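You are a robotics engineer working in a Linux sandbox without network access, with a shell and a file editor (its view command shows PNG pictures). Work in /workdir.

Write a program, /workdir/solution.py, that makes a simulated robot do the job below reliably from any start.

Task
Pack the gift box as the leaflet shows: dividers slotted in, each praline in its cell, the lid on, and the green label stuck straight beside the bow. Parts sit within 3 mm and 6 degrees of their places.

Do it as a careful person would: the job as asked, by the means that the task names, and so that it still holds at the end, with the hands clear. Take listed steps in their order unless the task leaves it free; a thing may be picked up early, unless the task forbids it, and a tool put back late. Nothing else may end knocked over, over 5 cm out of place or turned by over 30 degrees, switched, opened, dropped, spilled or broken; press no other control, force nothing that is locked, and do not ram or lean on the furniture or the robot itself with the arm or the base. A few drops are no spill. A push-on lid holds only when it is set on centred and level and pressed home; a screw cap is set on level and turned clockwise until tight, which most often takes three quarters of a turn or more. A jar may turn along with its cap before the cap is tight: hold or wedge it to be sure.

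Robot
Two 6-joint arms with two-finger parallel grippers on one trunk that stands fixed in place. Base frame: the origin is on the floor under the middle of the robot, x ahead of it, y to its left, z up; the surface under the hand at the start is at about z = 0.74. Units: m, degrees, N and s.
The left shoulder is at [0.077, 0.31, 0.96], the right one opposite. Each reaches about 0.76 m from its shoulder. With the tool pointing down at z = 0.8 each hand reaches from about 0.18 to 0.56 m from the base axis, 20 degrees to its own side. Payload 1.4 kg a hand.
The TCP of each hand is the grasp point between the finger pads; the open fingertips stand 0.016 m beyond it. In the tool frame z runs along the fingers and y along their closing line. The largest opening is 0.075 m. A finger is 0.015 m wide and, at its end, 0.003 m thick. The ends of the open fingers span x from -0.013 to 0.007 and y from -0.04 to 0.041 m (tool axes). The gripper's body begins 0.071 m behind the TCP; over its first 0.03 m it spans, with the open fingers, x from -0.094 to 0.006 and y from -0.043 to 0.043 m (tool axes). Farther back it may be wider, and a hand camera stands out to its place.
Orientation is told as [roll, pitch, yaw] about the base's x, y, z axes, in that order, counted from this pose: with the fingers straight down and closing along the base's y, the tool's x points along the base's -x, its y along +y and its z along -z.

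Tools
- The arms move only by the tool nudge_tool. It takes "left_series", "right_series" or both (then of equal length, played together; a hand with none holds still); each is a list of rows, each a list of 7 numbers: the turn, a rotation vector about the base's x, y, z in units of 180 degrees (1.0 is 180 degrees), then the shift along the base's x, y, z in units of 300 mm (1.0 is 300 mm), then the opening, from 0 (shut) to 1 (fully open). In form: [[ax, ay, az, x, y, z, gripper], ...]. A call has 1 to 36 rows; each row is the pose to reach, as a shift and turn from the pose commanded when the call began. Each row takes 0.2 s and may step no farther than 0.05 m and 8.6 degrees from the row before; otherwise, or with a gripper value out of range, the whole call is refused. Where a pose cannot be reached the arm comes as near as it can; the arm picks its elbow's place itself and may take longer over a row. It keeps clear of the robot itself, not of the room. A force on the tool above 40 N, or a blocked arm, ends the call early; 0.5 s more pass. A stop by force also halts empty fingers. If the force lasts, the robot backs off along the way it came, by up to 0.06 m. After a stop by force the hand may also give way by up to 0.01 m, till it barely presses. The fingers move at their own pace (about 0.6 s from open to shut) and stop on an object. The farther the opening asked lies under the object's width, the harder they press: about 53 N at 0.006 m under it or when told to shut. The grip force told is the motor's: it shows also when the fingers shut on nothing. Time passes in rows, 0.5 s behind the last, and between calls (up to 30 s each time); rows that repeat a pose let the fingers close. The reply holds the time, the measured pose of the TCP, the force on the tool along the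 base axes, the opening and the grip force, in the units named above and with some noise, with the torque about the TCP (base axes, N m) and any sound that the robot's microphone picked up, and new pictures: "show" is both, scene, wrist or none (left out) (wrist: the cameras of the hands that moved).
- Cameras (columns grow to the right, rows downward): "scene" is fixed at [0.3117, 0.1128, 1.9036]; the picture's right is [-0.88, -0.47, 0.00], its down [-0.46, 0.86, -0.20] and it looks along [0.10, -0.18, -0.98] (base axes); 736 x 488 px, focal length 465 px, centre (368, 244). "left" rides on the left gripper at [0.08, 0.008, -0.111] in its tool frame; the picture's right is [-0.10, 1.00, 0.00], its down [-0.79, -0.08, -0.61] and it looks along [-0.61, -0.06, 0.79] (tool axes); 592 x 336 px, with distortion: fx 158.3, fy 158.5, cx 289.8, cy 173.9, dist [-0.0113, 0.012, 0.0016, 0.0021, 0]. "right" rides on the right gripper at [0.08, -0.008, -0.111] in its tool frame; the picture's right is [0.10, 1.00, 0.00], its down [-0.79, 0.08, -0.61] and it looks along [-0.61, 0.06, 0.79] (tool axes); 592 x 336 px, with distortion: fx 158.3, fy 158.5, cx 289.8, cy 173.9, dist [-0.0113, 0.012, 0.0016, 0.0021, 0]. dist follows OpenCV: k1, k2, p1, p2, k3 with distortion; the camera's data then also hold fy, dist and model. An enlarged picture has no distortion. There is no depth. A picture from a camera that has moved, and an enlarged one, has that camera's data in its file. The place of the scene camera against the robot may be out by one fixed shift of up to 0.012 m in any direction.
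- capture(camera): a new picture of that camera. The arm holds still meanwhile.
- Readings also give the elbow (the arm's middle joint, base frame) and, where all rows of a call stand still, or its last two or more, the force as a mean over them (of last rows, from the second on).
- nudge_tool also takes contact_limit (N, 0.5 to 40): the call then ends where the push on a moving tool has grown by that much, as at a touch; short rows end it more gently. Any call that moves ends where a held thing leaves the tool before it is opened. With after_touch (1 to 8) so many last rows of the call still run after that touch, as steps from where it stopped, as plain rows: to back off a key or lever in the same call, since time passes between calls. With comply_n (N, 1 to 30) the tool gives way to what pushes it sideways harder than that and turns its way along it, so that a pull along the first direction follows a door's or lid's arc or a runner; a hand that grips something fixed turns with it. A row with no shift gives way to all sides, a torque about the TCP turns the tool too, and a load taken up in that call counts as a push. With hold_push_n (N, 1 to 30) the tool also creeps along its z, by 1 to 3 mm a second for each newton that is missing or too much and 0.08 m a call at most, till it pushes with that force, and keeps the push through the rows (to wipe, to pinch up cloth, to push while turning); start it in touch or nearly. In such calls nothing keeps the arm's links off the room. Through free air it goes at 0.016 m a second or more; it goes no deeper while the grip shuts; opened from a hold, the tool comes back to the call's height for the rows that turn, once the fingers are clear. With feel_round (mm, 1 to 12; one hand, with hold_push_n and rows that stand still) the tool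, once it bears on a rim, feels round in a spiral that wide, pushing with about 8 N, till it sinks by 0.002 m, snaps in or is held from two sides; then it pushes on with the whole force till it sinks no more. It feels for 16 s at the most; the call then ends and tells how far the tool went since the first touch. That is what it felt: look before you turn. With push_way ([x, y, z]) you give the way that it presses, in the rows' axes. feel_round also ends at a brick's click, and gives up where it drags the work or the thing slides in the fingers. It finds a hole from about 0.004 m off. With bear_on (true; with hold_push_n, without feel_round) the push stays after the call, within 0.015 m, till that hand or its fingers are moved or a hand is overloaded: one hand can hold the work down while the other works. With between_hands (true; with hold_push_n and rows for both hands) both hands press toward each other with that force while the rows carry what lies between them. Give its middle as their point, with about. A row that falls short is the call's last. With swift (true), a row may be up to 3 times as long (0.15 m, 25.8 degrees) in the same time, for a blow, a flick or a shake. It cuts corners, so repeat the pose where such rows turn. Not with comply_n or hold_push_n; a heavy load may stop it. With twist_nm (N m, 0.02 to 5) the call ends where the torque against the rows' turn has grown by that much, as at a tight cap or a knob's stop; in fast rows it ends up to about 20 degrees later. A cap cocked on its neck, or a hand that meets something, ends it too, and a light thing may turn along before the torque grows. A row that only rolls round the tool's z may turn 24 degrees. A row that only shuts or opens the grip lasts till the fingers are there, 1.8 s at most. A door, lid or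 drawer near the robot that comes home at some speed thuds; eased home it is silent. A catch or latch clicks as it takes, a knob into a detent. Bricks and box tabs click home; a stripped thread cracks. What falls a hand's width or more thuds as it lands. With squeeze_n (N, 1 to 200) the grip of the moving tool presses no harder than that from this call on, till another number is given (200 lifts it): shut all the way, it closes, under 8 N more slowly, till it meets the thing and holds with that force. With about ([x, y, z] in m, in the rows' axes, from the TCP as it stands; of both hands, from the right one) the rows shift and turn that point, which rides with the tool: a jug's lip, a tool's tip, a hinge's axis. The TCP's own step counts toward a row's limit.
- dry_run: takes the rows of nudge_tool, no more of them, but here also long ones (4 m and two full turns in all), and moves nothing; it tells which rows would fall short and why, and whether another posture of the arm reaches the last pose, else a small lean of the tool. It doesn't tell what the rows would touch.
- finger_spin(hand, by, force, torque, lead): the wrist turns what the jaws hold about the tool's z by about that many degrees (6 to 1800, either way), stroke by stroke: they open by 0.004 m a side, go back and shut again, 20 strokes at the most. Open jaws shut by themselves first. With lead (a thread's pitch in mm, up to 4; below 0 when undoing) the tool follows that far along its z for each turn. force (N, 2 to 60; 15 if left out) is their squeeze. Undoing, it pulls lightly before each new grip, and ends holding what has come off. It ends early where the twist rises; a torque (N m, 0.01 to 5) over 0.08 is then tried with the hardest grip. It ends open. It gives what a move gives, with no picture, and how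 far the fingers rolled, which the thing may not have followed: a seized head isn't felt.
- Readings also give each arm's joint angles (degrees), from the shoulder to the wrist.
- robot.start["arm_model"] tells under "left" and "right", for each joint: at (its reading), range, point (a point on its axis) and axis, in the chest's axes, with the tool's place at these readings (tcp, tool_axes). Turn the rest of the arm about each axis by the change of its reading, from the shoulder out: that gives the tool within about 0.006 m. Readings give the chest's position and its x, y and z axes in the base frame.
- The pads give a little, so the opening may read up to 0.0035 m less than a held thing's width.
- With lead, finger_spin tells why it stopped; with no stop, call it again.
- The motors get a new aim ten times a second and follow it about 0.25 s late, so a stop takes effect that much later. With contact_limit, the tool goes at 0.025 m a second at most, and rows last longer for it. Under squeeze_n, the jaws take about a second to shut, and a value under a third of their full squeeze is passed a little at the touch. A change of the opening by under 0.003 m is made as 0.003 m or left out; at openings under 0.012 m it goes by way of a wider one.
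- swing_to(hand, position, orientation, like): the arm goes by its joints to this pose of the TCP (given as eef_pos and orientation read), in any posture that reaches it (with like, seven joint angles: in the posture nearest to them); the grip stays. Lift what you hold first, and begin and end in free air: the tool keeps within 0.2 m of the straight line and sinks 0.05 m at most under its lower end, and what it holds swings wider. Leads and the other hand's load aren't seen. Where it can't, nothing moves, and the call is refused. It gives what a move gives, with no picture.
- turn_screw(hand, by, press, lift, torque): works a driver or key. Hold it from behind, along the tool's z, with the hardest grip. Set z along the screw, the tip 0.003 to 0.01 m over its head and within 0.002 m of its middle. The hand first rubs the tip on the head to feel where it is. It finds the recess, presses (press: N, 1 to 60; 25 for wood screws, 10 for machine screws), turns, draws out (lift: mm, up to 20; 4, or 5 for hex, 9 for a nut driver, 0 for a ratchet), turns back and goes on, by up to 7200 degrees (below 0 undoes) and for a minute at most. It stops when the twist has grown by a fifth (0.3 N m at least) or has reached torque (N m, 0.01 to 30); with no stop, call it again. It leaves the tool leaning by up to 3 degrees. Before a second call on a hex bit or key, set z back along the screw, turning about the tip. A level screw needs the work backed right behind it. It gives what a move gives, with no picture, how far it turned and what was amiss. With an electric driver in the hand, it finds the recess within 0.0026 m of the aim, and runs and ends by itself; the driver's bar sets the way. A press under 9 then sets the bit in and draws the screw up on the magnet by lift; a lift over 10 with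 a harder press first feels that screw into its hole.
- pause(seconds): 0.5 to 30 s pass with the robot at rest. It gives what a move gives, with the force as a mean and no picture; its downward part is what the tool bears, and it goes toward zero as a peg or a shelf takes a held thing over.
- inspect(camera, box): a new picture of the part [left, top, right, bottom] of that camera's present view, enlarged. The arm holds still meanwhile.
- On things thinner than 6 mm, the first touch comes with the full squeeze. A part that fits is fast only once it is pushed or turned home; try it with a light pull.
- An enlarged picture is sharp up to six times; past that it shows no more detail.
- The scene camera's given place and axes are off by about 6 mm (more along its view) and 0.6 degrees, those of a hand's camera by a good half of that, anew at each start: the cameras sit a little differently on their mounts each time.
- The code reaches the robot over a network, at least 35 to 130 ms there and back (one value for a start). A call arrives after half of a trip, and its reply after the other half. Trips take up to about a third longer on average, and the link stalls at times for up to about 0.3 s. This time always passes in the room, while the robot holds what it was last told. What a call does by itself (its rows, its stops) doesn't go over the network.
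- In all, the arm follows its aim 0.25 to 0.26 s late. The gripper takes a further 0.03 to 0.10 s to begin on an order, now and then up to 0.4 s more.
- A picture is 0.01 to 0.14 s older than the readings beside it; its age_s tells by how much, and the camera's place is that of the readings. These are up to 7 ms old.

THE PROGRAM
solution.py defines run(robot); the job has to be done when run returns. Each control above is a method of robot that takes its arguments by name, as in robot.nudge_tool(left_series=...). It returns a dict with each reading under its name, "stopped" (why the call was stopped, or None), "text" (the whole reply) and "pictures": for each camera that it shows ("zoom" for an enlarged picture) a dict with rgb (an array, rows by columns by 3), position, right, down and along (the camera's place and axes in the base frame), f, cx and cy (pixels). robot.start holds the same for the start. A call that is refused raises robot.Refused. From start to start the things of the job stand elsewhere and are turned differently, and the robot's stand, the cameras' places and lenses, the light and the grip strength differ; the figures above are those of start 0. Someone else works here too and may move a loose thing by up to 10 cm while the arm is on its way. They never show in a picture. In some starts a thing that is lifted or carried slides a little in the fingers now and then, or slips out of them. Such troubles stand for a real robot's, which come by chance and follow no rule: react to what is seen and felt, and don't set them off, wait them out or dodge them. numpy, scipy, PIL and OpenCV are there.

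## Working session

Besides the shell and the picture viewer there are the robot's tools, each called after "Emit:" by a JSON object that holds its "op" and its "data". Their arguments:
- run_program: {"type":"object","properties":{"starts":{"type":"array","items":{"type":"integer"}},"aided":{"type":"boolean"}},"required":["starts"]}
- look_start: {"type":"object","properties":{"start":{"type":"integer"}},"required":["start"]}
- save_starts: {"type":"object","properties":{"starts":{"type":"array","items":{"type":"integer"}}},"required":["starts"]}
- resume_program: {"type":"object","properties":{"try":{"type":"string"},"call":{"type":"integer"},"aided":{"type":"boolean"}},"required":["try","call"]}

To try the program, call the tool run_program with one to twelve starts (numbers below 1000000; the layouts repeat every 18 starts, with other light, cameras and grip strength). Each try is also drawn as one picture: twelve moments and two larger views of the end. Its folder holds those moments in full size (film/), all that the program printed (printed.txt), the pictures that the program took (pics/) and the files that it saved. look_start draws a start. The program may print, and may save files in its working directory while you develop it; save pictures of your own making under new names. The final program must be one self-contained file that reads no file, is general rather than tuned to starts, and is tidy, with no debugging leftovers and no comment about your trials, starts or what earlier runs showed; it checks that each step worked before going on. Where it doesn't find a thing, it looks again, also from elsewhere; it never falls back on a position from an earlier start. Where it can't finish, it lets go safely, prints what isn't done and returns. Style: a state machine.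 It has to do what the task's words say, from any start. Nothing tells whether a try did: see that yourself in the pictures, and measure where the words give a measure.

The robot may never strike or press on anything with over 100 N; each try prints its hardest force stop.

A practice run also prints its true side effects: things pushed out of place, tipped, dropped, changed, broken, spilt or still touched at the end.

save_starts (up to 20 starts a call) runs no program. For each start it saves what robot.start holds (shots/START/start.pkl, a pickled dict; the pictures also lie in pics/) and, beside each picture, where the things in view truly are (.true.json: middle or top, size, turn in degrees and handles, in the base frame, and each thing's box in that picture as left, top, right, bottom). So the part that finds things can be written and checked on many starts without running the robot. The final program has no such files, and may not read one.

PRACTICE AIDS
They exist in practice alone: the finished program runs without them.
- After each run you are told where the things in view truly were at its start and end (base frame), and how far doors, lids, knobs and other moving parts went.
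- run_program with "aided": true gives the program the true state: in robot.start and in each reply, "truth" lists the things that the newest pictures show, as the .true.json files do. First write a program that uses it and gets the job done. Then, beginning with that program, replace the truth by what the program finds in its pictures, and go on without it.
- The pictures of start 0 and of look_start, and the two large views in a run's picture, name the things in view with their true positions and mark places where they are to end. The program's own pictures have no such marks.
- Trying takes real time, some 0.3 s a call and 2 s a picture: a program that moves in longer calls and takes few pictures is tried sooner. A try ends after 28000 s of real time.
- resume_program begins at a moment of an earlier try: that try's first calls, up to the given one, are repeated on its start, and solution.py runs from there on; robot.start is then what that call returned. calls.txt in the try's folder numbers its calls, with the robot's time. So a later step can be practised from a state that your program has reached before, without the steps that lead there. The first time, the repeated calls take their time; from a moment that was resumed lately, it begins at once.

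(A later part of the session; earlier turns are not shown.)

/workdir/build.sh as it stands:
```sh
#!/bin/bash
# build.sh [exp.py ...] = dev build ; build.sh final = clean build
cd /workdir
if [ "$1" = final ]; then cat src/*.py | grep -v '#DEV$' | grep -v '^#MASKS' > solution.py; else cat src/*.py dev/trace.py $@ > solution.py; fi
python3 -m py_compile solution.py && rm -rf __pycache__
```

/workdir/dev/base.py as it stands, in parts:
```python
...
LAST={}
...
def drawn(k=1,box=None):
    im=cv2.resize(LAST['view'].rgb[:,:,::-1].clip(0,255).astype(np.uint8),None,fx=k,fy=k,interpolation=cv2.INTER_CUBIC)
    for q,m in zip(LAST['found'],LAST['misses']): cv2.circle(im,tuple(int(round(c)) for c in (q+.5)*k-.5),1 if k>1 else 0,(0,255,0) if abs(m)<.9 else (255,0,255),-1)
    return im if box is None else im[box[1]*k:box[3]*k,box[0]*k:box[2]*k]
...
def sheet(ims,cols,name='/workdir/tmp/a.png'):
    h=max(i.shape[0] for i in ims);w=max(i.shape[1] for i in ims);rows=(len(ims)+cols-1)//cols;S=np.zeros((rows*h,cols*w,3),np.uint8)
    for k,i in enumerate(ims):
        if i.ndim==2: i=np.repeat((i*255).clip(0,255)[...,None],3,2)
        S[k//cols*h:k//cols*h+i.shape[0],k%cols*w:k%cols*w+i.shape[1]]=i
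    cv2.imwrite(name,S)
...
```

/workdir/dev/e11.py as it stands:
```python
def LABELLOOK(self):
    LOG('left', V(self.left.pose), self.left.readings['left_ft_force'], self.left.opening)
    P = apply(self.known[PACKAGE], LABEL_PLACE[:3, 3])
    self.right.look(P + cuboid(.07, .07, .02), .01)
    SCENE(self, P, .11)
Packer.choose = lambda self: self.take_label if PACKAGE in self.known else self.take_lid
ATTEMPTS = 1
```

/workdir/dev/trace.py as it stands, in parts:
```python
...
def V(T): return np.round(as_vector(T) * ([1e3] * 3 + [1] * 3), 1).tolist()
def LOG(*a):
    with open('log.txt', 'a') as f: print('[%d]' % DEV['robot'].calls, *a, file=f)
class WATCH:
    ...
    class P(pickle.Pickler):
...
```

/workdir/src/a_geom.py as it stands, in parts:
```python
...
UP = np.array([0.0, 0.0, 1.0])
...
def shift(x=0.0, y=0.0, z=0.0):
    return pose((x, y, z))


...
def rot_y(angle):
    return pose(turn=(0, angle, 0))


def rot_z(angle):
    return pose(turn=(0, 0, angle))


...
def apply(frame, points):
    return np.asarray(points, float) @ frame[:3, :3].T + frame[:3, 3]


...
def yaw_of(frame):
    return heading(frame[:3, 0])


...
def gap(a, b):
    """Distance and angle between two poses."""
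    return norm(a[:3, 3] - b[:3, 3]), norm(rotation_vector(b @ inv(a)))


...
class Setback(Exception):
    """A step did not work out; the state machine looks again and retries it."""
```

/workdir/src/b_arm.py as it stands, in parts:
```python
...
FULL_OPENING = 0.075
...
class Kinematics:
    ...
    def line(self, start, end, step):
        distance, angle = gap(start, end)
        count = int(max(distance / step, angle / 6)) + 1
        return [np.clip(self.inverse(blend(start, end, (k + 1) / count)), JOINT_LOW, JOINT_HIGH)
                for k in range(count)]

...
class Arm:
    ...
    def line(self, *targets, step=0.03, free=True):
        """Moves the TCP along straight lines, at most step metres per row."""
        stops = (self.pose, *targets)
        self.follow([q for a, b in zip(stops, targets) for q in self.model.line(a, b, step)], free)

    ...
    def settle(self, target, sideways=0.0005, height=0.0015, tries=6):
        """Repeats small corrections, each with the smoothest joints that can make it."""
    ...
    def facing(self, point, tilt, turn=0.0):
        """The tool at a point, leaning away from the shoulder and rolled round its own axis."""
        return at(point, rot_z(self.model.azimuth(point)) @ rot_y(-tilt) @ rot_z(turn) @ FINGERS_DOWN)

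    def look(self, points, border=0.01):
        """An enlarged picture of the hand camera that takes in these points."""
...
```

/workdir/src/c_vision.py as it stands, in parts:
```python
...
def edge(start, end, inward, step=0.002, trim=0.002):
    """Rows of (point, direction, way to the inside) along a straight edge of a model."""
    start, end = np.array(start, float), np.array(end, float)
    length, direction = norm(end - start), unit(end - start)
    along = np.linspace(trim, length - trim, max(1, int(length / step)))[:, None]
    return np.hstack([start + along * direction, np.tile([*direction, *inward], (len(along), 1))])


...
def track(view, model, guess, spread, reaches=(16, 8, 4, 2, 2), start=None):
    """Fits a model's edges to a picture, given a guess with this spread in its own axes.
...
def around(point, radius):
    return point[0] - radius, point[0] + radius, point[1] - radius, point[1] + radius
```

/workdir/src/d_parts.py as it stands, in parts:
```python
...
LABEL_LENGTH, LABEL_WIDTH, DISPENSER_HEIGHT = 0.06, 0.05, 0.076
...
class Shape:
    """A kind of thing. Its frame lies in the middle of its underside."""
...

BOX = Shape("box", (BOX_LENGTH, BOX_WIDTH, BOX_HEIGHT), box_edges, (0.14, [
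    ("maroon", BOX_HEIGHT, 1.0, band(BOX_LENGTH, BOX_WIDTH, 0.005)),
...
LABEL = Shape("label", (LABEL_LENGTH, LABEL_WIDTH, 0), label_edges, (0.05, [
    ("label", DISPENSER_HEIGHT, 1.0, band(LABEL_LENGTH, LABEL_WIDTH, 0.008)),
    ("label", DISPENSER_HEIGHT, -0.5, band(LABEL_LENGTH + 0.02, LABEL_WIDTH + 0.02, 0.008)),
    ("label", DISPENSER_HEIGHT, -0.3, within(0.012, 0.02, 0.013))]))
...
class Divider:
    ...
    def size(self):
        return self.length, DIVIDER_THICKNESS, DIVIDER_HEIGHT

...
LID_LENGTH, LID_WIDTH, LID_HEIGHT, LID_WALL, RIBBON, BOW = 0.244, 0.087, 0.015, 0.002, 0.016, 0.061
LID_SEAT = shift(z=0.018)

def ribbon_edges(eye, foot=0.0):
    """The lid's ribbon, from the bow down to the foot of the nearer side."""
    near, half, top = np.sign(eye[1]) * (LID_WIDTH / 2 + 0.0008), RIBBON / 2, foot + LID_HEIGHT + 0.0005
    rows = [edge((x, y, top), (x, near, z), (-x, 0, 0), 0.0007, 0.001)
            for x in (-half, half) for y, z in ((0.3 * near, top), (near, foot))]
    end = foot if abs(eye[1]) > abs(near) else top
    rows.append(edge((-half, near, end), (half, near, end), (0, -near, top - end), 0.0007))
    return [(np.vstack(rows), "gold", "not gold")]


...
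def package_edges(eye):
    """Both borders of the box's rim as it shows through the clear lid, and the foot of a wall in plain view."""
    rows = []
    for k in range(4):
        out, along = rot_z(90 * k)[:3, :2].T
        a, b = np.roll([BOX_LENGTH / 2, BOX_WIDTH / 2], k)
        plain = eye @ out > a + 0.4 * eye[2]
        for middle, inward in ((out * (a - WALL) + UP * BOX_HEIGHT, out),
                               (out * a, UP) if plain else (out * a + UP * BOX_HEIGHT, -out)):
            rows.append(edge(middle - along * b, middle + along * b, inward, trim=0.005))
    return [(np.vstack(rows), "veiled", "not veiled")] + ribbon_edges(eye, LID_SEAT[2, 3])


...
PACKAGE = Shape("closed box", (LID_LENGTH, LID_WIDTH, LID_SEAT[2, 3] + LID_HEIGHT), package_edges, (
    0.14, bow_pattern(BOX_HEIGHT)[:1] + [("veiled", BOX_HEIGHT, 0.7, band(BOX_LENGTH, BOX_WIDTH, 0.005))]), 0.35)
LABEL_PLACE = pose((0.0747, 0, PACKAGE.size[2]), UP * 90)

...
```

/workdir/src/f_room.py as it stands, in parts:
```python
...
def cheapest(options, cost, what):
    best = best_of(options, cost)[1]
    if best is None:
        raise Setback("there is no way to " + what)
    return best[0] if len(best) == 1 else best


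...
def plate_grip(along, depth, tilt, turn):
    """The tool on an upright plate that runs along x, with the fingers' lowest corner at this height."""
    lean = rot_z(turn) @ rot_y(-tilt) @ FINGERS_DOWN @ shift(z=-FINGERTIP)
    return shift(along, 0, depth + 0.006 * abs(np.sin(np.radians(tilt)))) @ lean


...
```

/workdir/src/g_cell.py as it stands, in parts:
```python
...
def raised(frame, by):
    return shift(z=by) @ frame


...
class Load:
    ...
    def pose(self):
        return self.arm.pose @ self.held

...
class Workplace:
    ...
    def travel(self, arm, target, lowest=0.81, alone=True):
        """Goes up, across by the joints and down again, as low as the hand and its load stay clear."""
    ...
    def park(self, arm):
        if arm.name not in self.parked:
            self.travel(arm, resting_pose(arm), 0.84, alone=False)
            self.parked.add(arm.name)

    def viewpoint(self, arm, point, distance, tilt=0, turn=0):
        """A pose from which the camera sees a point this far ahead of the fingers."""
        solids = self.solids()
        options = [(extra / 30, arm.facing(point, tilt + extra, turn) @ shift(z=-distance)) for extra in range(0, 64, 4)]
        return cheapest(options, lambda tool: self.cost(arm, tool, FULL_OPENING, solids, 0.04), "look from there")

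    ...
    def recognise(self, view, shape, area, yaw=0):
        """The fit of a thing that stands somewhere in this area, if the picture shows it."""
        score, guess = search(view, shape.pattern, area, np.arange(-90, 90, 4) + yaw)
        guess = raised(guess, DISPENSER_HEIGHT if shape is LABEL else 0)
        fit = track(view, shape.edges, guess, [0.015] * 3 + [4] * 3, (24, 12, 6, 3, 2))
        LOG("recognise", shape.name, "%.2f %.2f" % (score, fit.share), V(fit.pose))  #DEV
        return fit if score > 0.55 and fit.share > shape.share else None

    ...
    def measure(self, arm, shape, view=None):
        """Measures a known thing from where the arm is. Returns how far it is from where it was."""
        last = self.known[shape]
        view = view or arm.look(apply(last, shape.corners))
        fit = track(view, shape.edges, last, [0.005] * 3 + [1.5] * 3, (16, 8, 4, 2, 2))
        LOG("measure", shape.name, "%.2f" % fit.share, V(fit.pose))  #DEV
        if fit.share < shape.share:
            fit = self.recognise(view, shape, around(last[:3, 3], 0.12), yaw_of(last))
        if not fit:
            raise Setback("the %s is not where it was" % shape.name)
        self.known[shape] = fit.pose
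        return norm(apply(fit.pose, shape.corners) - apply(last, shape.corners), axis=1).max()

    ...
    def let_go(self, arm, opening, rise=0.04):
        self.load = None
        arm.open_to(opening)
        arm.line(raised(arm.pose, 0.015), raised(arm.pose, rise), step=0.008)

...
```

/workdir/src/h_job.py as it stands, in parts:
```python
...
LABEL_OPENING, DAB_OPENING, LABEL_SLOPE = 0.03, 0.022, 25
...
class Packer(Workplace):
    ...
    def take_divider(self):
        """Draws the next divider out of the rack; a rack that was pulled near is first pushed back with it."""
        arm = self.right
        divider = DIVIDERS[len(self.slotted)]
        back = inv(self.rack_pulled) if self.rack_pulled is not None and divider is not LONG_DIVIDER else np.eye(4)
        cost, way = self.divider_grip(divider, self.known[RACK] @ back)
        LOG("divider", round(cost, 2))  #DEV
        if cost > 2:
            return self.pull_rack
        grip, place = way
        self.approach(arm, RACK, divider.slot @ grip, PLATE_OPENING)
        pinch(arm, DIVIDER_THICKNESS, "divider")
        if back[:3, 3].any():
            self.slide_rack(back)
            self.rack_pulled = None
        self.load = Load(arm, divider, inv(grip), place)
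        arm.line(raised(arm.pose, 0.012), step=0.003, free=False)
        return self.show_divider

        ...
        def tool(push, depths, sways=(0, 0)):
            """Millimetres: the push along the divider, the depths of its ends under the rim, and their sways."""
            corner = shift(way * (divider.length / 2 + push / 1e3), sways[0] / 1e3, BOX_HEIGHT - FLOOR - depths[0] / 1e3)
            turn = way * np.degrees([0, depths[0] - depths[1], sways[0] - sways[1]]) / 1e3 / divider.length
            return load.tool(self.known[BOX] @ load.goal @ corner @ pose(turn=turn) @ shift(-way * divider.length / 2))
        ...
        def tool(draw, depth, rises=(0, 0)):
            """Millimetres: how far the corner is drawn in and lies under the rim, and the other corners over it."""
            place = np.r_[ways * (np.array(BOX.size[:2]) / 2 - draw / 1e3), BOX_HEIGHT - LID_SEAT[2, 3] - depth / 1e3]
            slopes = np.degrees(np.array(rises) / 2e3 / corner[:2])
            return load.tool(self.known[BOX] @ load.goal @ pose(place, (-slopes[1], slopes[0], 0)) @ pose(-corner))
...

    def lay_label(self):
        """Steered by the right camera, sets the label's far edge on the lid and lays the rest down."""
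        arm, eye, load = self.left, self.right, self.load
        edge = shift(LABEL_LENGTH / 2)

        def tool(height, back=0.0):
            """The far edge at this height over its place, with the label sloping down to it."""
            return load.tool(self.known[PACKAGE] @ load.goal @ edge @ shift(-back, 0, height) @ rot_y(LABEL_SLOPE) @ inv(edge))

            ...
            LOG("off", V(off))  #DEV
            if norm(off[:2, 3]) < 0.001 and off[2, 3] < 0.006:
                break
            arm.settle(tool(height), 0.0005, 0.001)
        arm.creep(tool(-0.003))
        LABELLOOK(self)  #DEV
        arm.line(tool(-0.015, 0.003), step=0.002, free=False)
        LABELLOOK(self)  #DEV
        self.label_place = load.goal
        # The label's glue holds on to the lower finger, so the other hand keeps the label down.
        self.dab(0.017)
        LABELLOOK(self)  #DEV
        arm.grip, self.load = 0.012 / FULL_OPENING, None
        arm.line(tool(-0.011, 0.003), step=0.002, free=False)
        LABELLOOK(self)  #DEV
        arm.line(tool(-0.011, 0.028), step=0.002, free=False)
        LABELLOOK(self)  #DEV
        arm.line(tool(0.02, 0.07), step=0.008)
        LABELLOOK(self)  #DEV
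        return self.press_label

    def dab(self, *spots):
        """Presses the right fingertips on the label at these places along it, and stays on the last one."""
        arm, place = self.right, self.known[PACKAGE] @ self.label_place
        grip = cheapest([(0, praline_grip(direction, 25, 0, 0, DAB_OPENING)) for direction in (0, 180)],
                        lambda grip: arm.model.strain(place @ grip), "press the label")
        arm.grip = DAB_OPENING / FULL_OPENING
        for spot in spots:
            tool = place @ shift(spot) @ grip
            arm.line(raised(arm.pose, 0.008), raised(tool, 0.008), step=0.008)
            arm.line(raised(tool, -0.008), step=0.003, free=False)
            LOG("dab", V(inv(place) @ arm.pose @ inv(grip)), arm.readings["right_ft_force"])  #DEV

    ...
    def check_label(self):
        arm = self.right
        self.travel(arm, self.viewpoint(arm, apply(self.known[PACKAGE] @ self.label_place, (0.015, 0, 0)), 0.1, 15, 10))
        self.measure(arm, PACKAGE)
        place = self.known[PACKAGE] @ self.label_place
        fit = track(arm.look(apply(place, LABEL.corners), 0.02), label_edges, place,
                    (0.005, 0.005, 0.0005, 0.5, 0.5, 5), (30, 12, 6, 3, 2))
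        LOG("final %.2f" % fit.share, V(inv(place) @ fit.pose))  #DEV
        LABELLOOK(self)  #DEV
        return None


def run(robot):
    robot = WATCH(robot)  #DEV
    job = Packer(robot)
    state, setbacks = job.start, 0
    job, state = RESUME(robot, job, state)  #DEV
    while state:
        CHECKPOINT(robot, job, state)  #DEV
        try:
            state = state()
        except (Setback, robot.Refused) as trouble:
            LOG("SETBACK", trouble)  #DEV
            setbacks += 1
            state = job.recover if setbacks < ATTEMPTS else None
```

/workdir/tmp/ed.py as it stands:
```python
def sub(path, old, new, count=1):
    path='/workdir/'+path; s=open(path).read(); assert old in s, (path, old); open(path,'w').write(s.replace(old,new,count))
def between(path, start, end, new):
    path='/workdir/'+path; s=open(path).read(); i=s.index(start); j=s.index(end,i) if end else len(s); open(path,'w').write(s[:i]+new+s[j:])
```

View /workdir/tmp/a.png

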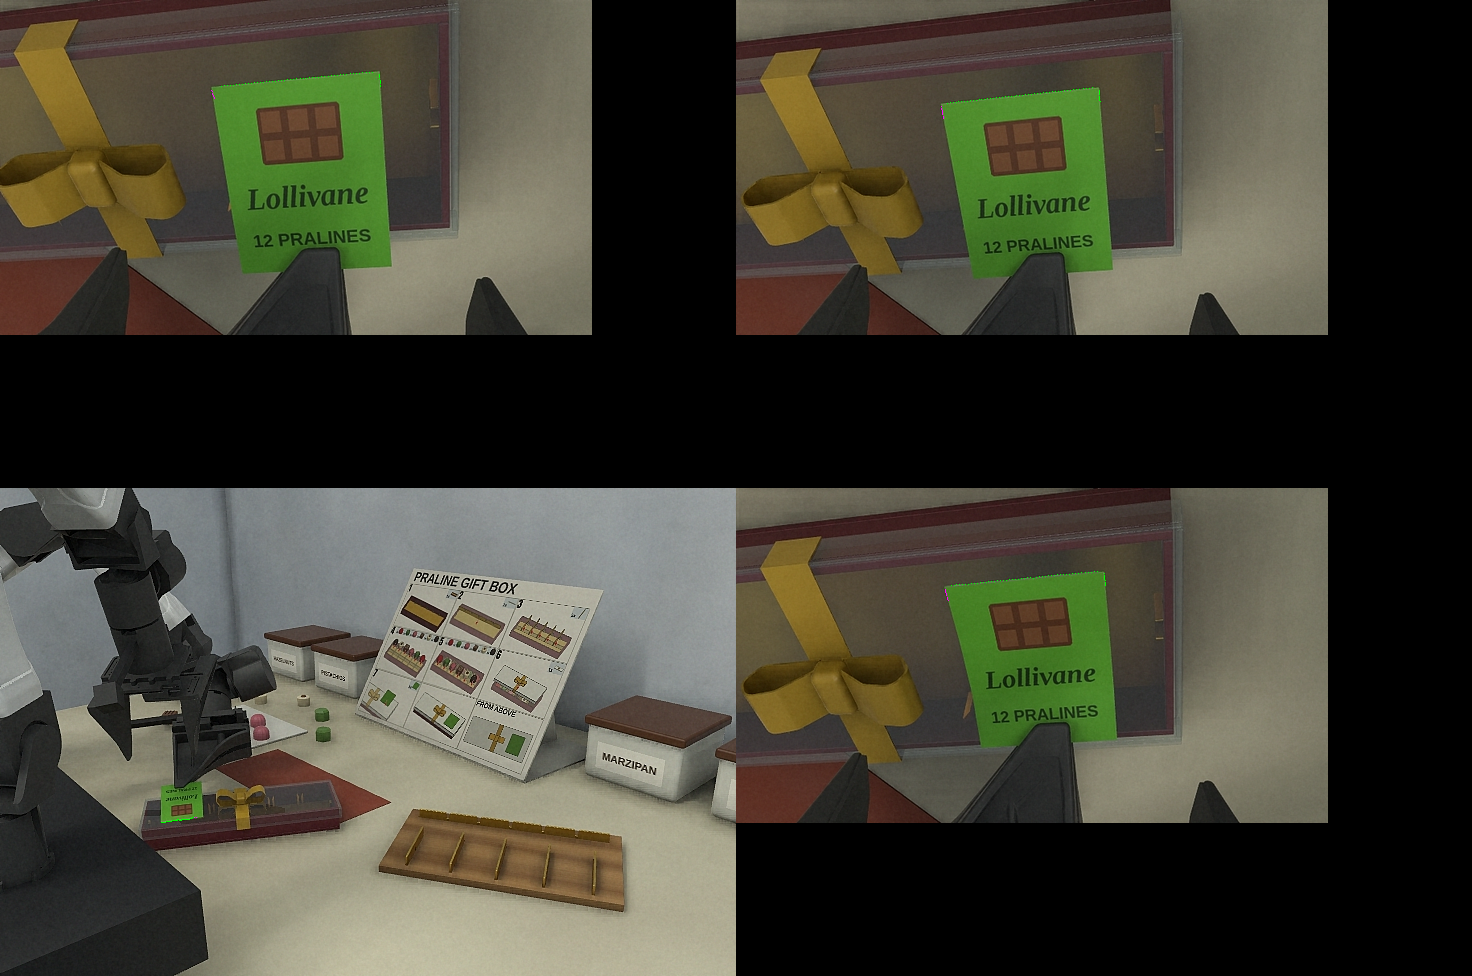

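```bash
cd /workdir; cat > tmp/e.py <<'E'
exec(open('/workdir/tmp/ed.py').read())
sub('src/d_parts.py','''BOX = Shape("box"''','''def label_front_edges(_eye):
    """The label's far edge and the sides next to it, in a frame on that edge."""
    half = LABEL_WIDTH / 2
    rows = [edge((-0.012, y, 0), (0, y, 0), (0, -y, 0), 0.0005, 0.001) for y in (-half, half)]
    return [(np.vstack(rows + [edge((0, -half, 0), (0, half, 0), (-1, 0, 0), 0.001)]), "label", "not label")]


BOX = Shape("box"''')
between('src/g_cell.py','''        if fit.share < shape.share:
            fit = self.recognise''','''        self.known[shape] = fit.pose''','''        if fit.share < 0.55 or gap(fit.pose, last)[0] > 0.005:
            afresh = self.recognise(view, shape, around(last[:3, 3], 0.12), yaw_of(last))
            fit = afresh if afresh and afresh.share > fit.share else fit
        if fit.share < shape.share:
            raise Setback("the %s is not where it was" % shape.name)
''')
between('src/h_job.py','''    def lay_label(self):''','''        self.label_place = load.goal''','''    def label_tool(self, height, back=0.0, frame=np.eye(4)):
        """The left tool with the label sloping down to its far edge, which is this high over its place."""
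        far = self.known[PACKAGE] @ self.label_place @ LABEL_FRONT
        return self.load.tool(far @ shift(-back, 0, height) @ rot_y(LABEL_SLOPE) @ inv(LABEL_FRONT))

    def watch_label(self):
        point = apply(self.known[PACKAGE] @ self.label_place, (0.015, 0, 0))
        self.travel(self.right, self.viewpoint(self.right, point, 0.1, 15, 10), 0.87, alone=False)

    def aim_label(self):
        """Steered by the right camera, brings the label's far edge just above its place."""
        arm, eye, load = self.left, self.right, self.load

        def strain(place):
            self.label_place = place
            return arm.model.strain(self.label_tool(0))
        self.label_place = cheapest([(0, rot_z(flip) @ LABEL_PLACE) for flip in (0, 180)], strain, "bring the label to the lid")
        self.travel(arm, self.label_tool(0.03), 0.84)
        self.watch_label()
        for height in (0.01, 0.003, 0.003, 0.003, 0.003, 0.003):
            self.measure(eye, PACKAGE)
            fit = track(eye.look(apply(load.pose, LABEL.corners), 0.02), label_edges, load.pose,
                        [0.01] * 3 + [3] * 3, (60, 30, 12, 6, 3, 2))
            LOG("label in hand %.2f" % fit.share, V(inv(load.pose) @ fit.pose))  #DEV
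            if fit.share < LABEL.share:
                raise Setback("the label is not seen clearly in the fingers")
            load.held = inv(arm.pose) @ fit.pose
            off = inv(self.known[PACKAGE] @ self.label_place @ LABEL_FRONT) @ load.pose @ LABEL_FRONT
            LOG("off", V(off))  #DEV
            if norm(off[:2, 3]) < 0.0012 and off[2, 3] < 0.005:
                return self.lay_label
            arm.settle(self.label_tool(height), 0.0005, 0.001)
        raise Setback("the label does not come over its place")

    def lay_label(self):
        """Lowers the label step by step. Its far edge slides ahead as it bends, and is kept on its place."""
        arm, eye, load = self.left, self.right, self.load
        for height, back in ((-0.002, 0.001), (-0.005, 0.0012), (-0.009, 0.0013), (-0.014, 0.001), (-0.015, 0)):
            arm.settle(self.label_tool(height, back), 0.0004, 0.001)
            view = eye.look(apply(self.known[PACKAGE], PACKAGE.corners))
            self.measure(eye, PACKAGE, view)
            far = self.known[PACKAGE] @ self.label_place @ LABEL_FRONT
            fit = track(view, label_front_edges, far @ rot_y(12), (0.003, 0.003, 0.003, 0.5, 10, 2), (12, 6, 3, 2))
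            sight = fit.pose[:3, 3] - view.camera[:3, 3]
            seen = apply(inv(far), fit.pose[:3, 3] - sight * (inv(far) @ fit.pose)[2, 3] / (sight @ far[:3, 2]))
            LOG("far edge %.2f" % fit.share, V(inv(far) @ fit.pose), seen * 1e3, V(inv(far) @ load.pose @ LABEL_FRONT))  #DEV
            if fit.share > 0.5:
                supposed = (inv(far) @ load.pose @ LABEL_FRONT)[:3, 3]
                load.held = inv(arm.pose) @ far @ shift(*(seen - supposed)[:2]) @ inv(far) @ load.pose
        away = [self.label_tool(*way) for way in ((-0.011, 0), (-0.011, 0.025), (0.02, 0.07))]
''')
between('src/h_job.py','''        self.label_place = load.goal''','''    def dab(self''','''        # The label's glue holds on to the lower finger, so the other hand keeps the label down.
        self.dab(0.017)
        arm.grip, self.load = 0.012 / FULL_OPENING, None
        arm.line(*away[:2], step=0.002, free=False)
        arm.line(away[2], step=0.008)
        return self.press_label

''')
sub('src/h_job.py','''        self.travel(arm, self.viewpoint(arm, apply(self.known[PACKAGE] @ self.label_place, (0.015, 0, 0)), 0.1, 15, 10))
''','''        self.watch_label()
''')
sub('src/h_job.py',', back=0.0, frame=np.eye(4)):',', back=0.0):')
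sub('src/h_job.py','''step=0.003, free=False)
        return self.lay_label''','''step=0.003, free=False)
        return self.aim_label''')
sub('src/h_job.py','(0.005, 0.005, 0.0005, 0.5, 0.5, 5)','(0.005, 0.005, 0.002, 0.5, 0.5, 5)')
sub('src/h_job.py','raised(tool, -0.008)','raised(tool, -0.006)')
sub('src/d_parts.py','''LABEL_PLACE = pose((0.0747, 0, PACKAGE.size[2]), UP * 90)''','''LABEL_PLACE, LABEL_FRONT = pose((0.0748, 0, PACKAGE.size[2]), UP * 90), shift(LABEL_LENGTH / 2)''')
E
python3 tmp/e.py; ./build.sh dev/e11.py; ls runs/026_start8/ck*
```

```text
runs/026_start8/ck059.pkl
runs/026_start8/ck071.pkl
runs/026_start8/ck083.pkl
runs/026_start8/ck084.pkl
runs/026_start8/ck098.pkl
runs/026_start8/ck138.pkl
runs/026_start8/ck151.pkl
```

Emit:
{"op": "resume_program", "data": {"try": "018_start8", "call": 59, "aided": true}}

```text
start 8: the program ran to its end; ended at 379 s after 112 calls; force stops 0; side effects: none; picture: runs/027_start8/film.png
truly, at the start (base frame, m): praline box middle [0.39, -0.141, 0.756], turned 58.0 degrees; long divider middle [0.587, -0.408, 0.752], turned -60.0 degrees; short divider middle [0.464, -0.364, 0.752], turned 30.0 degrees; short divider middle [0.49, -0.407, 0.752], turned 30.0 degrees; short divider middle [0.515, -0.45, 0.752], turned 30.0 degrees; short divider middle [0.54, -0.493, 0.752], turned 30.0 degrees; short divider middle [0.566, -0.536, 0.752], turned 30.0 degrees; dark dome praline middle [0.488, 0.151, 0.756], turned -90.0 degrees; dark dome praline middle [0.478, 0.096, 0.756], turned -87.0 degrees; white nut praline middle [0.666, 0.287, 0.749], turned 34.0 degrees; white nut praline middle [0.72, 0.213, 0.749], turned 92.0 degrees; square milk praline middle [0.466, 0.283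, 0.755], turned -40.0 degrees; square milk praline middle [0.41, 0.111, 0.75], turned -170.0 degrees; pink fluted praline middle [0.577, 0.156, 0.756], turned 22.0 degrees; pink fluted praline middle [0.545, 0.094, 0.756], turned -90.0 degrees; green pistachio praline middle [0.692, 0.114, 0.75], turned 154.0 degrees
truly, at the end (base frame, m): praline box middle [0.354, -0.154, 0.756], turned -30.0 degrees; long divider middle [0.587, -0.408, 0.752], turned -60.0 degrees; short divider middle [0.464, -0.364, 0.752], turned 30.0 degrees; short divider middle [0.49, -0.407, 0.752], turned 30.0 degrees; short divider middle [0.515, -0.45, 0.752], turned 30.0 degrees; short divider middle [0.54, -0.493, 0.752], turned 30.0 degrees; short divider middle [0.566, -0.536, 0.752], turned 30.0 degrees; dark dome praline middle [0.488, 0.151, 0.756], turned -90.0 degrees; dark dome praline middle [0.478, 0.096, 0.756], turned -87.0 degrees; white nut praline middle [0.666, 0.287, 0.749], turned 34.0 degrees; white nut praline middle [0.72, 0.213, 0.749], turned 92.0 degrees; square milk praline middle [0.466, 0.283, 0.755], turned -40.0 degrees; square milk praline middle [0.41, 0.111, 0.75], turned -170.0 degrees; pink fluted praline middle [0.577, 0.156, 0.756], turned 22.0 degrees; pink fluted praline middle [0.545, 0.094, 0.756], turned -90.0 degrees; green pistachio praline middle [0.692, 0.114, 0.75], turned 154.0 degrees
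```

```bash
cd /workdir; sed -n '/take_label/,$p' runs/027_start8/log.txt | grep -v settle; cat > tmp/x.py <<'E'
import pickle,glob
last=None
for f in sorted(glob.glob('runs/027_start8/truth*.pkl')):
    t=pickle.load(open(f,'rb'))
    t=t if isinstance(t,list) else sum(t.values(),[])
    s=[(x['name'],x.get('centre'),x.get('size'),x.get('yaw'),x.get('foot_top_z')) for x in t if 'lid' in x['name'] or 'label' in x['name']]
    if s and s!=last: print(f[-7:],s)
    last=s
E
python3 tmp/x.py | cut -c1-330 | tail -22
```

```text
[83] STATE take_label 224.9 47
[86] recognise label 0.87 0.98 [545.6, 418.7, 818.7, 0.2, 0.6, -8.0]
[88] measure label 0.98 [546.3, 419.2, 816.0, 0.4, 0.6, -7.8]
[90] label 0.75 [-4.5, -6.9, 1.1, 0.1, 0.5, 0.1] [-33.4, -0.0, 4.4, -80.9, 80.9, -61.0]
[94] STATE aim_label 263.2 79
[97] measure closed box 0.75 [351.3, -158.8, 739.1, 0.3, -0.4, 150.5]
[98] label in hand 0.91 [2.9, 5.4, -3.0, 0.1, 1.3, 1.0]
[98] off [3.7, 5.5, 25.7, 0.8, 26.7, 1.0]
[105] measure closed box 0.78 [351.5, -158.9, 738.9, 0.1, -0.3, 150.5]
[106] label in hand 0.91 [0.3, 0.2, 0.1, -0.1, -0.3, 0.0]
[106] off [0.2, -0.3, 9.2, -0.4, 24.7, 0.1]
[112] measure closed box 0.76 [351.4, -158.8, 739.0, 0.2, -0.4, 150.5]
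[113] label in hand 0.90 [-0.2, 0.2, -0.2, -0.1, 0.0, 0.0]
[113] off [-0.3, 1.2, 3.5, 0.4, 24.8, 0.2]
[120] measure closed box 0.75 [351.7, -158.9, 739.3, 0.2, -0.5, 150.5]
[121] label in hand 0.91 [-0.6, 0.5, 0.1, 0.0, 0.0, 0.1]
[121] off [-0.7, -0.3, 3.6, 0.0, 24.9, 0.1]
[121] STATE lay_label 297.9 115
[127] measure closed box 0.76 [351.7, -159.0, 739.2, 0.2, -0.4, 150.5]
[127] far edge 1.00 [0.8, 0.4, 1.7, 0.1, 17.4, 0.3] [-0.21  0.8   0.  ] [-0.9, 0.5, -1.9, 0.5, 24.8, 0.2]
[130] measure closed box 0.75 [351.6, -159.0, 739.2, 0.2, -0.4, 150.5]
[130] far edge 1.00 [1.1, -0.1, 1.8, 0.1, 14.0, 0.2] [0.04 0.25 0.  ] [-0.8, 0.3, -4.6, 0.6, 24.8, 0.2]
[134] measure closed box 0.74 [351.8, -158.9, 739.2, 0.2, -0.4, 150.5]
[134] far edge 1.00 [1.3, -0.0, 1.9, 0.1, 9.9, 0.2] [0.19 0.36 0.  ] [-1.0, 0.5, -8.5, 1.0, 24.8, 0.3]
[141] measure closed box 0.74 [351.7, -158.8, 739.6, 0.4, -0.3, 150.3]
[141] far edge 1.00 [0.6, 1.7, 2.6, 0.0, 7.3, -0.1] [-0.97  2.24  0.  ] [-0.3, 1.5, -14.8, 0.5, 25.1, 0.2]
[148] measure closed box 0.73 [351.5, -158.2, 739.0, -0.2, -0.3, 150.0]
[148] far edge 1.00 [1.2, 1.6, 1.7, -0.0, 5.3, -0.0] [0.17 1.88 0.  ] [-0.1, 1.9, -13.4, -0.2, 25.0, 0.4]
[150] dab [17.5, -1.3, 1.9, -0.3, -0.3, -0.1] [-3.8, -4.9, 17.6]
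[152] STATE press_label 344.1 166
[154] dab [24.7, -1.0, 1.2, -0.4, -0.3, 0.0] [-2.7, -2.6, 14.8]
[156] dab [9.0, 0.3, 2.0, -0.0, -0.1, -0.1] [-3.6, -3.6, 13.3]
[158] dab [-0.9, -0.7, 1.8, -0.4, -0.2, -0.2] [-2.9, -3.5, 13.5]
[160] dab [-9.6, -0.9, 1.5, -0.2, -0.3, -0.2] [-4.0, -4.3, 11.7]
[162] dab [-23.1, -0.6, 1.7, -0.0, 0.1, -0.1] [-0.9, -4.5, 11.0]
[165] STATE check_label 374.1 186
[167] measure closed box 0.47 [349.1, -154.8, 742.5, -0.7, -4.8, 149.1]
[167] recognise closed box 1.00 0.72 [350.4, -152.4, 740.6, 0.9, -0.0, 149.4]
[168] final 0.97 [0.3, 3.2, -0.4, 0.2, 0.2, -0.4]
[168] left [296.2, 399.0, 953.3, -33.8, 166.9, 3.0] [-0.9, -0.1, -0.8] 0.0122
```

```bash
cd /workdir; ls runs/027_start8 | grep -c truth; sed -n '/\[134\] far/,/\[148\] far/p' runs/027_start8/log.txt; cat > tmp/x.py <<'E'
exec(open('/workdir/dev/base.py').read())
ims=[]
for k,g in ((134,pose((.3517,-.159,.7392),UP*150.5)),(148,pose((.3517,-.159,.7392),UP*150.5)),(167,pose((.3504,-.1524,.7406),UP*149.4))):
    v=load('027',k)
    b=track(v,PACKAGE.edges,g,[.005]*3+[1.5]*3,(16,8,4,2,2)); P=LAST['points'];m=LAST['misses']
    print(k,V(b.pose),apply(inv(b.pose),v.camera[:3,3]))
    for ax,val in ((0,.1195),(0,.1165),(0,-.1195),(0,-.1165),(1,.041),(1,.038),(1,-.041),(1,-.038),(0,.008),(0,-.008)):
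        s=np.abs(P[:,ax]-val)<1e-4
        if s.sum(): print('  ',ax,val,s.sum(),np.percentile(m[s],[15,50,85]))
    ims.append(drawn(3)[200:900,800:1776])
sheet(ims[::2],2)
E
python3 tmp/x.py
```

```text
112
[134] far edge 1.00 [1.3, -0.0, 1.9, 0.1, 9.9, 0.2] [0.19 0.36 0.  ] [-1.0, 0.5, -8.5, 1.0, 24.8, 0.3]
[134]   settle [ 0.74  0.87 -5.22] [ 0.66  0.77 -0.06]
[135]   settle [-1.45  0.84 -0.68] [ 0.92  1.2  -0.25]
[136]   settle [-1.7   1.67 -1.63] [0.42 0.56 0.03]
[137]   settle [-0.86  1.23  0.41] [0.24 0.44 0.13]
[138]   settle [-1.27  0.85  0.31] [0.18 0.36 0.03]
[139]   settle [-0.97  0.94  0.2 ] [0.18 0.35 0.13]
[141] measure closed box 0.74 [351.7, -158.8, 739.6, 0.4, -0.3, 150.3]
[141] far edge 1.00 [0.6, 1.7, 2.6, 0.0, 7.3, -0.1] [-0.97  2.24  0.  ] [-0.3, 1.5, -14.8, 0.5, 25.1, 0.2]
[141]   settle [-2.08  0.16 -0.25] [ 0.16  0.53 -0.06]
[142]   settle [-1.79  0.15 -0.25] [ 0.24  0.48 -0.06]
[143]   settle [-0.99  0.24 -0.27] [0.05 0.36 0.04]
[144]   settle [-1.29  0.05 -0.37] [ 0.05  0.36 -0.06]
[145]   settle [-0.9   0.04 -0.49] [0.   0.28 0.04]
[146]   settle [-1.01 -0.04 -0.68] [-0.16  0.03 -0.17]
[148] measure closed box 0.73 [351.5, -158.2, 739.0, -0.2, -0.3, 150.0]
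[148] far edge 1.00 [1.2, 1.6, 1.7, -0.0, 5.3, -0.0] [0.17 1.88 0.  ] [-0.1, 1.9, -13.4, -0.2, 25.0, 0.4]
134 [351.8, -158.9, 739.2, 0.2, -0.4, 150.5] [0.11 0.14 0.22]
   0 0.1195 41 [0.   0.11 0.15]
   0 0.1165 41 [-0.39  0.3   0.65]
   0 -0.1195 8 [-1.05 -0.93 -0.78]
   0 -0.1165 41 [-0.22  0.25  0.88]
   1 0.041 119 [-0.11  0.02  0.15]
   1 0.038 112 [-0.18  0.01  0.21]
   1 -0.041 33 [-0.55 -0.22 -0.03]
   1 -0.038 71 [-0.32 -0.02  1.08]
   0 0.008 63 [-0.22 -0.1   0.07]
   0 -0.008 66 [-0.21 -0.02  0.17]
148 [351.5, -158.2, 739.0, -0.2, -0.3, 150.0] [0.11 0.14 0.22]
   0 0.1195 41 [-0.11  0.24  0.42]
   0 0.1165 41 [-0.35  0.12  0.34]
   0 -0.1195 16 [-3.22 -0.95 -0.56]
   0 -0.1165 41 [-0.33  0.18  0.65]
   1 0.041 119 [-0.1   0.02  0.14]
   1 0.038 112 [-0.28 -0.06  0.15]
   1 -0.041 36 [-0.91 -0.41 -0.07]
   1 -0.038 68 [-0.4  -0.04  1.33]
   0 0.008 64 [-0.25 -0.09  0.29]
   0 -0.008 66 [-0.52 -0.03  0.24]
167 [350.4, -152.4, 740.6, 0.9, -0.0, 149.4] [0.11 0.15 0.21]
   0 0.1195 41 [-0.28 -0.02  0.17]
   0 0.1165 41 [-0.    0.46  0.9 ]
   0 -0.1195 5 [-0.57 -0.02  0.05]
   0 -0.1165 41 [-0.16 -0.03  0.12]
   1 0.041 119 [0.41 0.72 1.01]
   1 0.038 112 [-0.17  0.08  0.26]
   1 -0.041 55 [-0.03  0.1   0.22]
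   1 -0.038 94 [-0.19  0.01  1.06]
   0 0.008 64 [-0.04  0.08  0.71]
   0 -0.008 66 [-1.04 -0.1   0.03]
```

View /workdir/tmp/a.png

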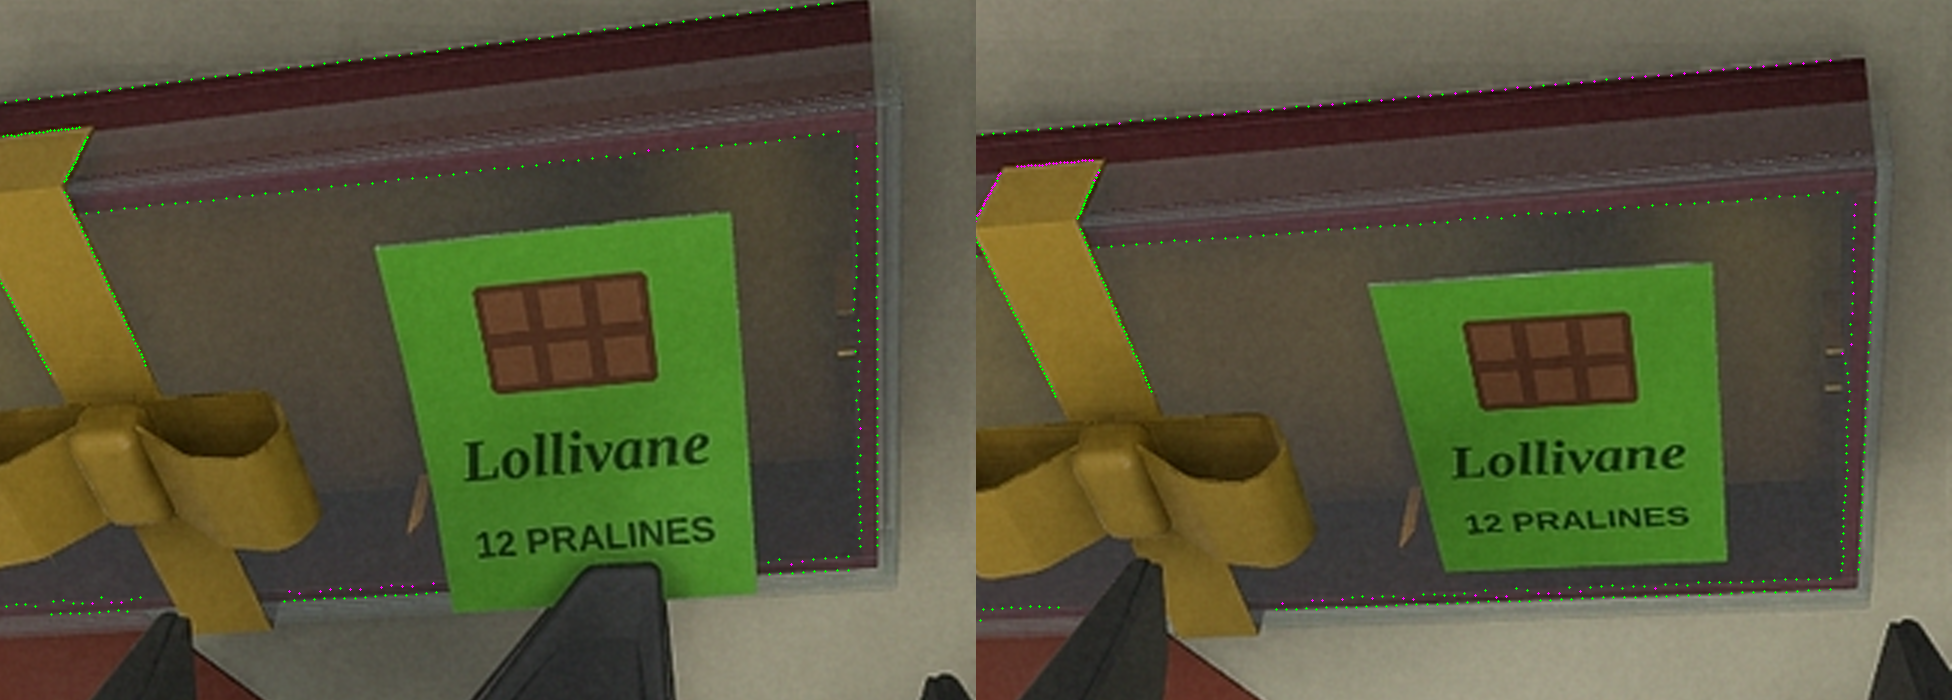

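```bash
cd /workdir; cat > tmp/x.py <<'E'
import pickle,glob
for f in sorted(glob.glob('runs/027_start8/truth*.pkl'))[-6::2]:
    t=pickle.load(open(f,'rb'))
    print(f,type(t),len(t),[x['name'][:8] for x in t] if isinstance(t,list) else t.keys())
print(t[0])
E
python3 tmp/x.py | cut -c1-500; ls runs/027_start8/pics | tail -5; grep -l "lid" -r shots/*/pics/*.true.json | head; grep -l "label" -r shots/*/pics/*.true.json | head
```

```text
runs/027_start8/truth166.pkl <class 'list'> 16 ['praline ', 'long div', 'short di', 'short di', 'short di', 'short di', 'short di', 'dark dom', 'dark dom', 'white nu', 'white nu', 'square m', 'square m', 'pink flu', 'pink flu', 'green pi']
runs/027_start8/truth168.pkl <class 'list'> 16 ['praline ', 'long div', 'short di', 'short di', 'short di', 'short di', 'short di', 'dark dom', 'dark dom', 'white nu', 'white nu', 'square m', 'square m', 'pink flu', 'pink flu', 'green pi']
runs/027_start8/truth170.pkl <class 'list'> 16 ['praline ', 'long div', 'short di', 'short di', 'short di', 'short di', 'short di', 'dark dom', 'dark dom', 'white nu', 'white nu', 'square m', 'square m', 'pink flu', 'pink flu', 'green pi']
{'name': 'praline box', 'centre': [0.354, -0.154, 0.756], 'size': [0.239, 0.082, 0.03], 'yaw': -30.0, 'tilt': 0, 'foot_top_z': [0.74, 0.772]}
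203_zoom.png
204_scene.json
204_scene.png
205_zoom.json
205_zoom.png
```

```bash
cd /workdir; cat > tmp/e.py <<'E'
exec(open('/workdir/tmp/ed.py').read())
between('src/h_job.py','''    def lay_label(self):''','''def run(robot)''','''    def lay_label(self):
        """Lowers the label step by step. Its far edge slides ahead as it bends, and is steered onto its place."""
        arm, eye, load = self.left, self.right, self.load
        for height, back in ((-0.002, 0.001), (-0.005, 0.0012), (-0.007, 0.0008), *[(-0.007, 0)] * 4):
            arm.settle(self.label_tool(height, back), 0.0004, 0.001)
            view = self.measure_package()
            far = self.known[PACKAGE] @ self.label_place @ LABEL_FRONT
            fit = track(view, label_front_edges, far @ rot_y(12), (0.003, 0.003, 0.0002, 0.5, 10, 2), (12, 6, 3, 2))
            off, supposed = (inv(far) @ fit.pose)[:2, 3], (inv(far) @ load.pose @ LABEL_FRONT)[:2, 3]
            LOG("far edge %.2f" % fit.share, V(inv(far) @ fit.pose), supposed * 1e3)  #DEV
            if fit.share < 0.5:
                raise Setback("the label's edge is not seen clearly")
            if height <= -0.007 and norm(off) < 0.0007:
                break
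            load.held = inv(arm.pose) @ far @ shift(*(off - supposed)) @ inv(far) @ load.pose
        down, *away = [self.label_tool(*way) for way in ((-0.014, 0.0015), (-0.011, 0.0015), (-0.011, 0.028), (0.02, 0.07))]
        # The label's glue holds on to the lower finger, so the other hand keeps the label down.
        self.dab(0.023)
        LABELLOOK(self)  #DEV
        arm.line(down, step=0.002, free=False)
        arm.grip, self.load = 0.012 / FULL_OPENING, None
        arm.line(*away[:2], step=0.002, free=False)
        arm.line(away[2], step=0.008)
        return self.press_label

    def dab(self, *spots):
        """Presses the right fingertips on the label at these places along it, and stays on the last one."""
        arm, place = self.right, self.known[PACKAGE] @ self.label_place
        grip = cheapest([(0, plate_grip(0, 0, 25, turn)) for turn in (0, 180)],
                        lambda grip: arm.model.strain(place @ grip), "press the label") @ shift(-0.006, 0, -0.001)
        arm.grip = DAB_OPENING / FULL_OPENING
        for spot in spots:
            tool = place @ shift(spot) @ grip
            arm.line(raised(arm.pose, 0.008), raised(tool, 0.006), step=0.008)
            arm.settle(raised(tool, 0.004), 0.001, 0.002, 2)
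            arm.line(raised(tool, -0.006), step=0.003, free=False)
            LOG("dab", V(inv(place) @ arm.pose @ inv(grip)), arm.readings["right_ft_force"])  #DEV

    def press_label(self):
        self.dab(0.008, -0.008, -0.023)
        self.let_go(self.right, FULL_OPENING)
        self.park(self.left)
        return self.check_label

    def check_label(self):
        self.watch_label()
        view = self.measure_package()
        place = self.known[PACKAGE] @ self.label_place
        fit = track(view, label_edges, place, (0.005, 0.005, 0.002, 0.5, 0.5, 5), (30, 12, 6, 3, 2))
        LOG("final %.2f" % fit.share, V(inv(place) @ fit.pose))  #DEV
        LABELEND(self)  #DEV
        return None


''')
sub('src/h_job.py','''    def aim_label(self):''','''    def measure_package(self):
        """Measures the closed box, and by the ribbon how the lid lies within its play. Returns the picture."""
        view = self.right.look(apply(self.known[PACKAGE], PACKAGE.corners))
        self.measure(self.right, PACKAGE, view)
        fit = track(view, ribbon_edges, self.known[PACKAGE] @ LID_SEAT, (0.001, 0.0007, 0.0002, 0.1, 0.1, 0.1), (6, 3, 2))
        LOG("ribbon %.2f" % fit.share, V(inv(self.known[PACKAGE] @ LID_SEAT) @ fit.pose))  #DEV
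        if fit.share < 0.4:
            raise Setback("the lid does not sit right")
        self.known[PACKAGE] = fit.pose @ inv(LID_SEAT)
        return view

    def aim_label(self):''')
sub('src/h_job.py','''            self.measure(eye, PACKAGE)
            fit = track(eye.look(apply(load.pose, LABEL.corners), 0.02), label_edges, load.pose,
                        [0.01] * 3 + [3] * 3, (60, 30, 12, 6, 3, 2))''','''            self.measure_package()
            fit = track(eye.look(apply(load.pose, LABEL.corners), 0.02), label_edges, load.pose,
                        [0.01] * 3 + [3] * 3, (60, 30, 12, 6, 3, 2))''')
sub('src/d_parts.py','pose((0.0748, 0, PACKAGE.size[2]), UP * 90)','pose((0.0748, 0, PACKAGE.size[2] + 0.0013), UP * 90)')
sub('src/d_parts.py',''' + ribbon_edges(eye, LID_SEAT[2, 3])''','')
sub('src/d_parts.py','def ribbon_edges(eye, foot=0.0):','def ribbon_edges(eye):')
sub('src/d_parts.py','RIBBON / 2, foot + LID_HEIGHT','RIBBON / 2, LID_HEIGHT')
sub('src/d_parts.py','(near, foot))]','(near, 0))]')
sub('src/d_parts.py','end = foot if','end = 0 if')
E
python3 tmp/e.py; cat >> dev/e11.py <<'E'
def LABELEND(self):
    LABELLOOK(self)
    arm = self.right; P = apply(self.known[PACKAGE], (.04, 0, .033))
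    for turn in (100, -100):
        self.travel(arm, arm.facing(P, -5, turn) @ shift(0, 0, -.05))
        r = DEV['robot'].capture(camera='right')
        LOG([x for x in r.get('truth', []) if any(w in x['name'] for w in ('lid', 'label', 'box'))])
E
./build.sh dev/e11.py; cat > tmp/x.py <<'E'
exec(open('/workdir/dev/base.py').read())
for k,g in ((134,pose((.3517,-.159,.7392),UP*150.5)),(148,pose((.3517,-.159,.7392),UP*150.5)),(167,pose((.3504,-.1524,.7406),UP*149.4))):
  for d in ((0,0),(.002,.002),(-.002,-.002)):
    v=load('027',k)
    b=track(v,PACKAGE.edges,shift(*d)@g,[.005]*3+[1.5]*3,(16,8,4,2,2))
    fit = track(v, ribbon_edges, b.pose @ LID_SEAT, (0.001, 0.0007, 0.0002, 0.1, 0.1, 0.1), (6, 3, 2))
    print(k,V(b.pose),'%.2f %.2f'%(b.share,fit.share),V(inv(b.pose@LID_SEAT)@fit.pose))
E
python3 tmp/x.py
```

```text
134 [351.6, -159.1, 739.5, 0.4, -0.5, 150.6] 0.71 0.98 [0.4, 0.1, 0.0, 0.0, 0.0, 0.0]
134 [351.6, -159.1, 739.5, 0.4, -0.5, 150.6] 0.71 0.98 [0.4, 0.1, 0.0, 0.0, 0.0, 0.0]
134 [351.6, -159.1, 739.5, 0.4, -0.5, 150.6] 0.71 0.98 [0.4, 0.1, 0.0, 0.0, 0.0, 0.0]
148 [351.2, -158.5, 739.7, 0.3, -0.4, 150.1] 0.73 0.98 [0.7, 0.4, -0.0, 0.0, 0.0, -0.0]
148 [351.2, -158.5, 739.7, 0.3, -0.4, 150.1] 0.73 0.98 [0.7, 0.4, -0.0, 0.0, 0.0, -0.0]
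148 [351.2, -158.5, 739.7, 0.3, -0.4, 150.1] 0.73 0.98 [0.7, 0.4, -0.0, 0.0, 0.0, -0.0]
167 [350.9, -151.6, 739.7, 0.2, -0.4, 149.1] 0.79 0.99 [-1.0, 0.7, 0.0, 0.0, -0.0, 0.0]
167 [350.9, -151.6, 739.7, 0.2, -0.4, 149.1] 0.79 0.99 [-1.1, 0.7, 0.0, 0.0, -0.0, 0.0]
167 [350.9, -151.6, 739.7, 0.2, -0.4, 149.1] 0.79 0.99 [-1.0, 0.7, 0.0, 0.0, -0.0, 0.0]
```

Emit:
{"op": "resume_program", "data": {"try": "018_start8", "call": 59, "aided": true}}

```text
start 8: the program ran to its end; ended at 378 s after 106 calls; force stops 0; side effects: none; picture: runs/028_start8/film.png
truly, at the start (base frame, m): praline box middle [0.39, -0.141, 0.756], turned 58.0 degrees; long divider middle [0.587, -0.408, 0.752], turned -60.0 degrees; short divider middle [0.464, -0.364, 0.752], turned 30.0 degrees; short divider middle [0.49, -0.407, 0.752], turned 30.0 degrees; short divider middle [0.515, -0.45, 0.752], turned 30.0 degrees; short divider middle [0.54, -0.493, 0.752], turned 30.0 degrees; short divider middle [0.566, -0.536, 0.752], turned 30.0 degrees; dark dome praline middle [0.488, 0.151, 0.756], turned -90.0 degrees; dark dome praline middle [0.478, 0.096, 0.756], turned -87.0 degrees; white nut praline middle [0.666, 0.287, 0.749], turned 34.0 degrees; white nut praline middle [0.72, 0.213, 0.749], turned 92.0 degrees; square milk praline middle [0.466, 0.283, 0.755], turned -40.0 degrees; square milk praline middle [0.41, 0.111, 0.75], turned -170.0 degrees; pink fluted praline middle [0.577, 0.156, 0.756], turned 22.0 degrees; pink fluted praline middle [0.545, 0.094, 0.756], turned -90.0 degrees; green pistachio praline middle [0.692, 0.114, 0.75], turned 154.0 degrees
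truly, at the end (base frame, m): praline box middle [0.338, -0.149, 0.756], turned -29.0 degrees; long divider middle [0.587, -0.408, 0.752], turned -60.0 degrees; short divider middle [0.464, -0.364, 0.752], turned 30.0 degrees; short divider middle [0.49, -0.407, 0.752], turned 30.0 degrees; short divider middle [0.515, -0.45, 0.752], turned 30.0 degrees; short divider middle [0.54, -0.493, 0.752], turned 30.0 degrees; short divider middle [0.566, -0.536, 0.752], turned 30.0 degrees; dark dome praline middle [0.478, 0.096, 0.756], turned -87.0 degrees; white nut praline middle [0.666, 0.287, 0.749], turned 34.0 degrees; white nut praline middle [0.72, 0.213, 0.749], turned 92.0 degrees; pink fluted praline middle [0.545, 0.094, 0.756], turned -90.0 degrees; green pistachio praline middle [0.692, 0.114, 0.75], turned 154.0 degrees; green pistachio praline middle [0.627, 0.025, 0.75], turned -163.0 degrees; clear gift lid middle [0.338, -0.148, 0.774], turned -29.0 degrees; green label middle [0.273, -0.11, 0.773], turned 151.0 degrees; label feeder middle [0.6, 0.415, 0.777], turned -97.0 degrees
```

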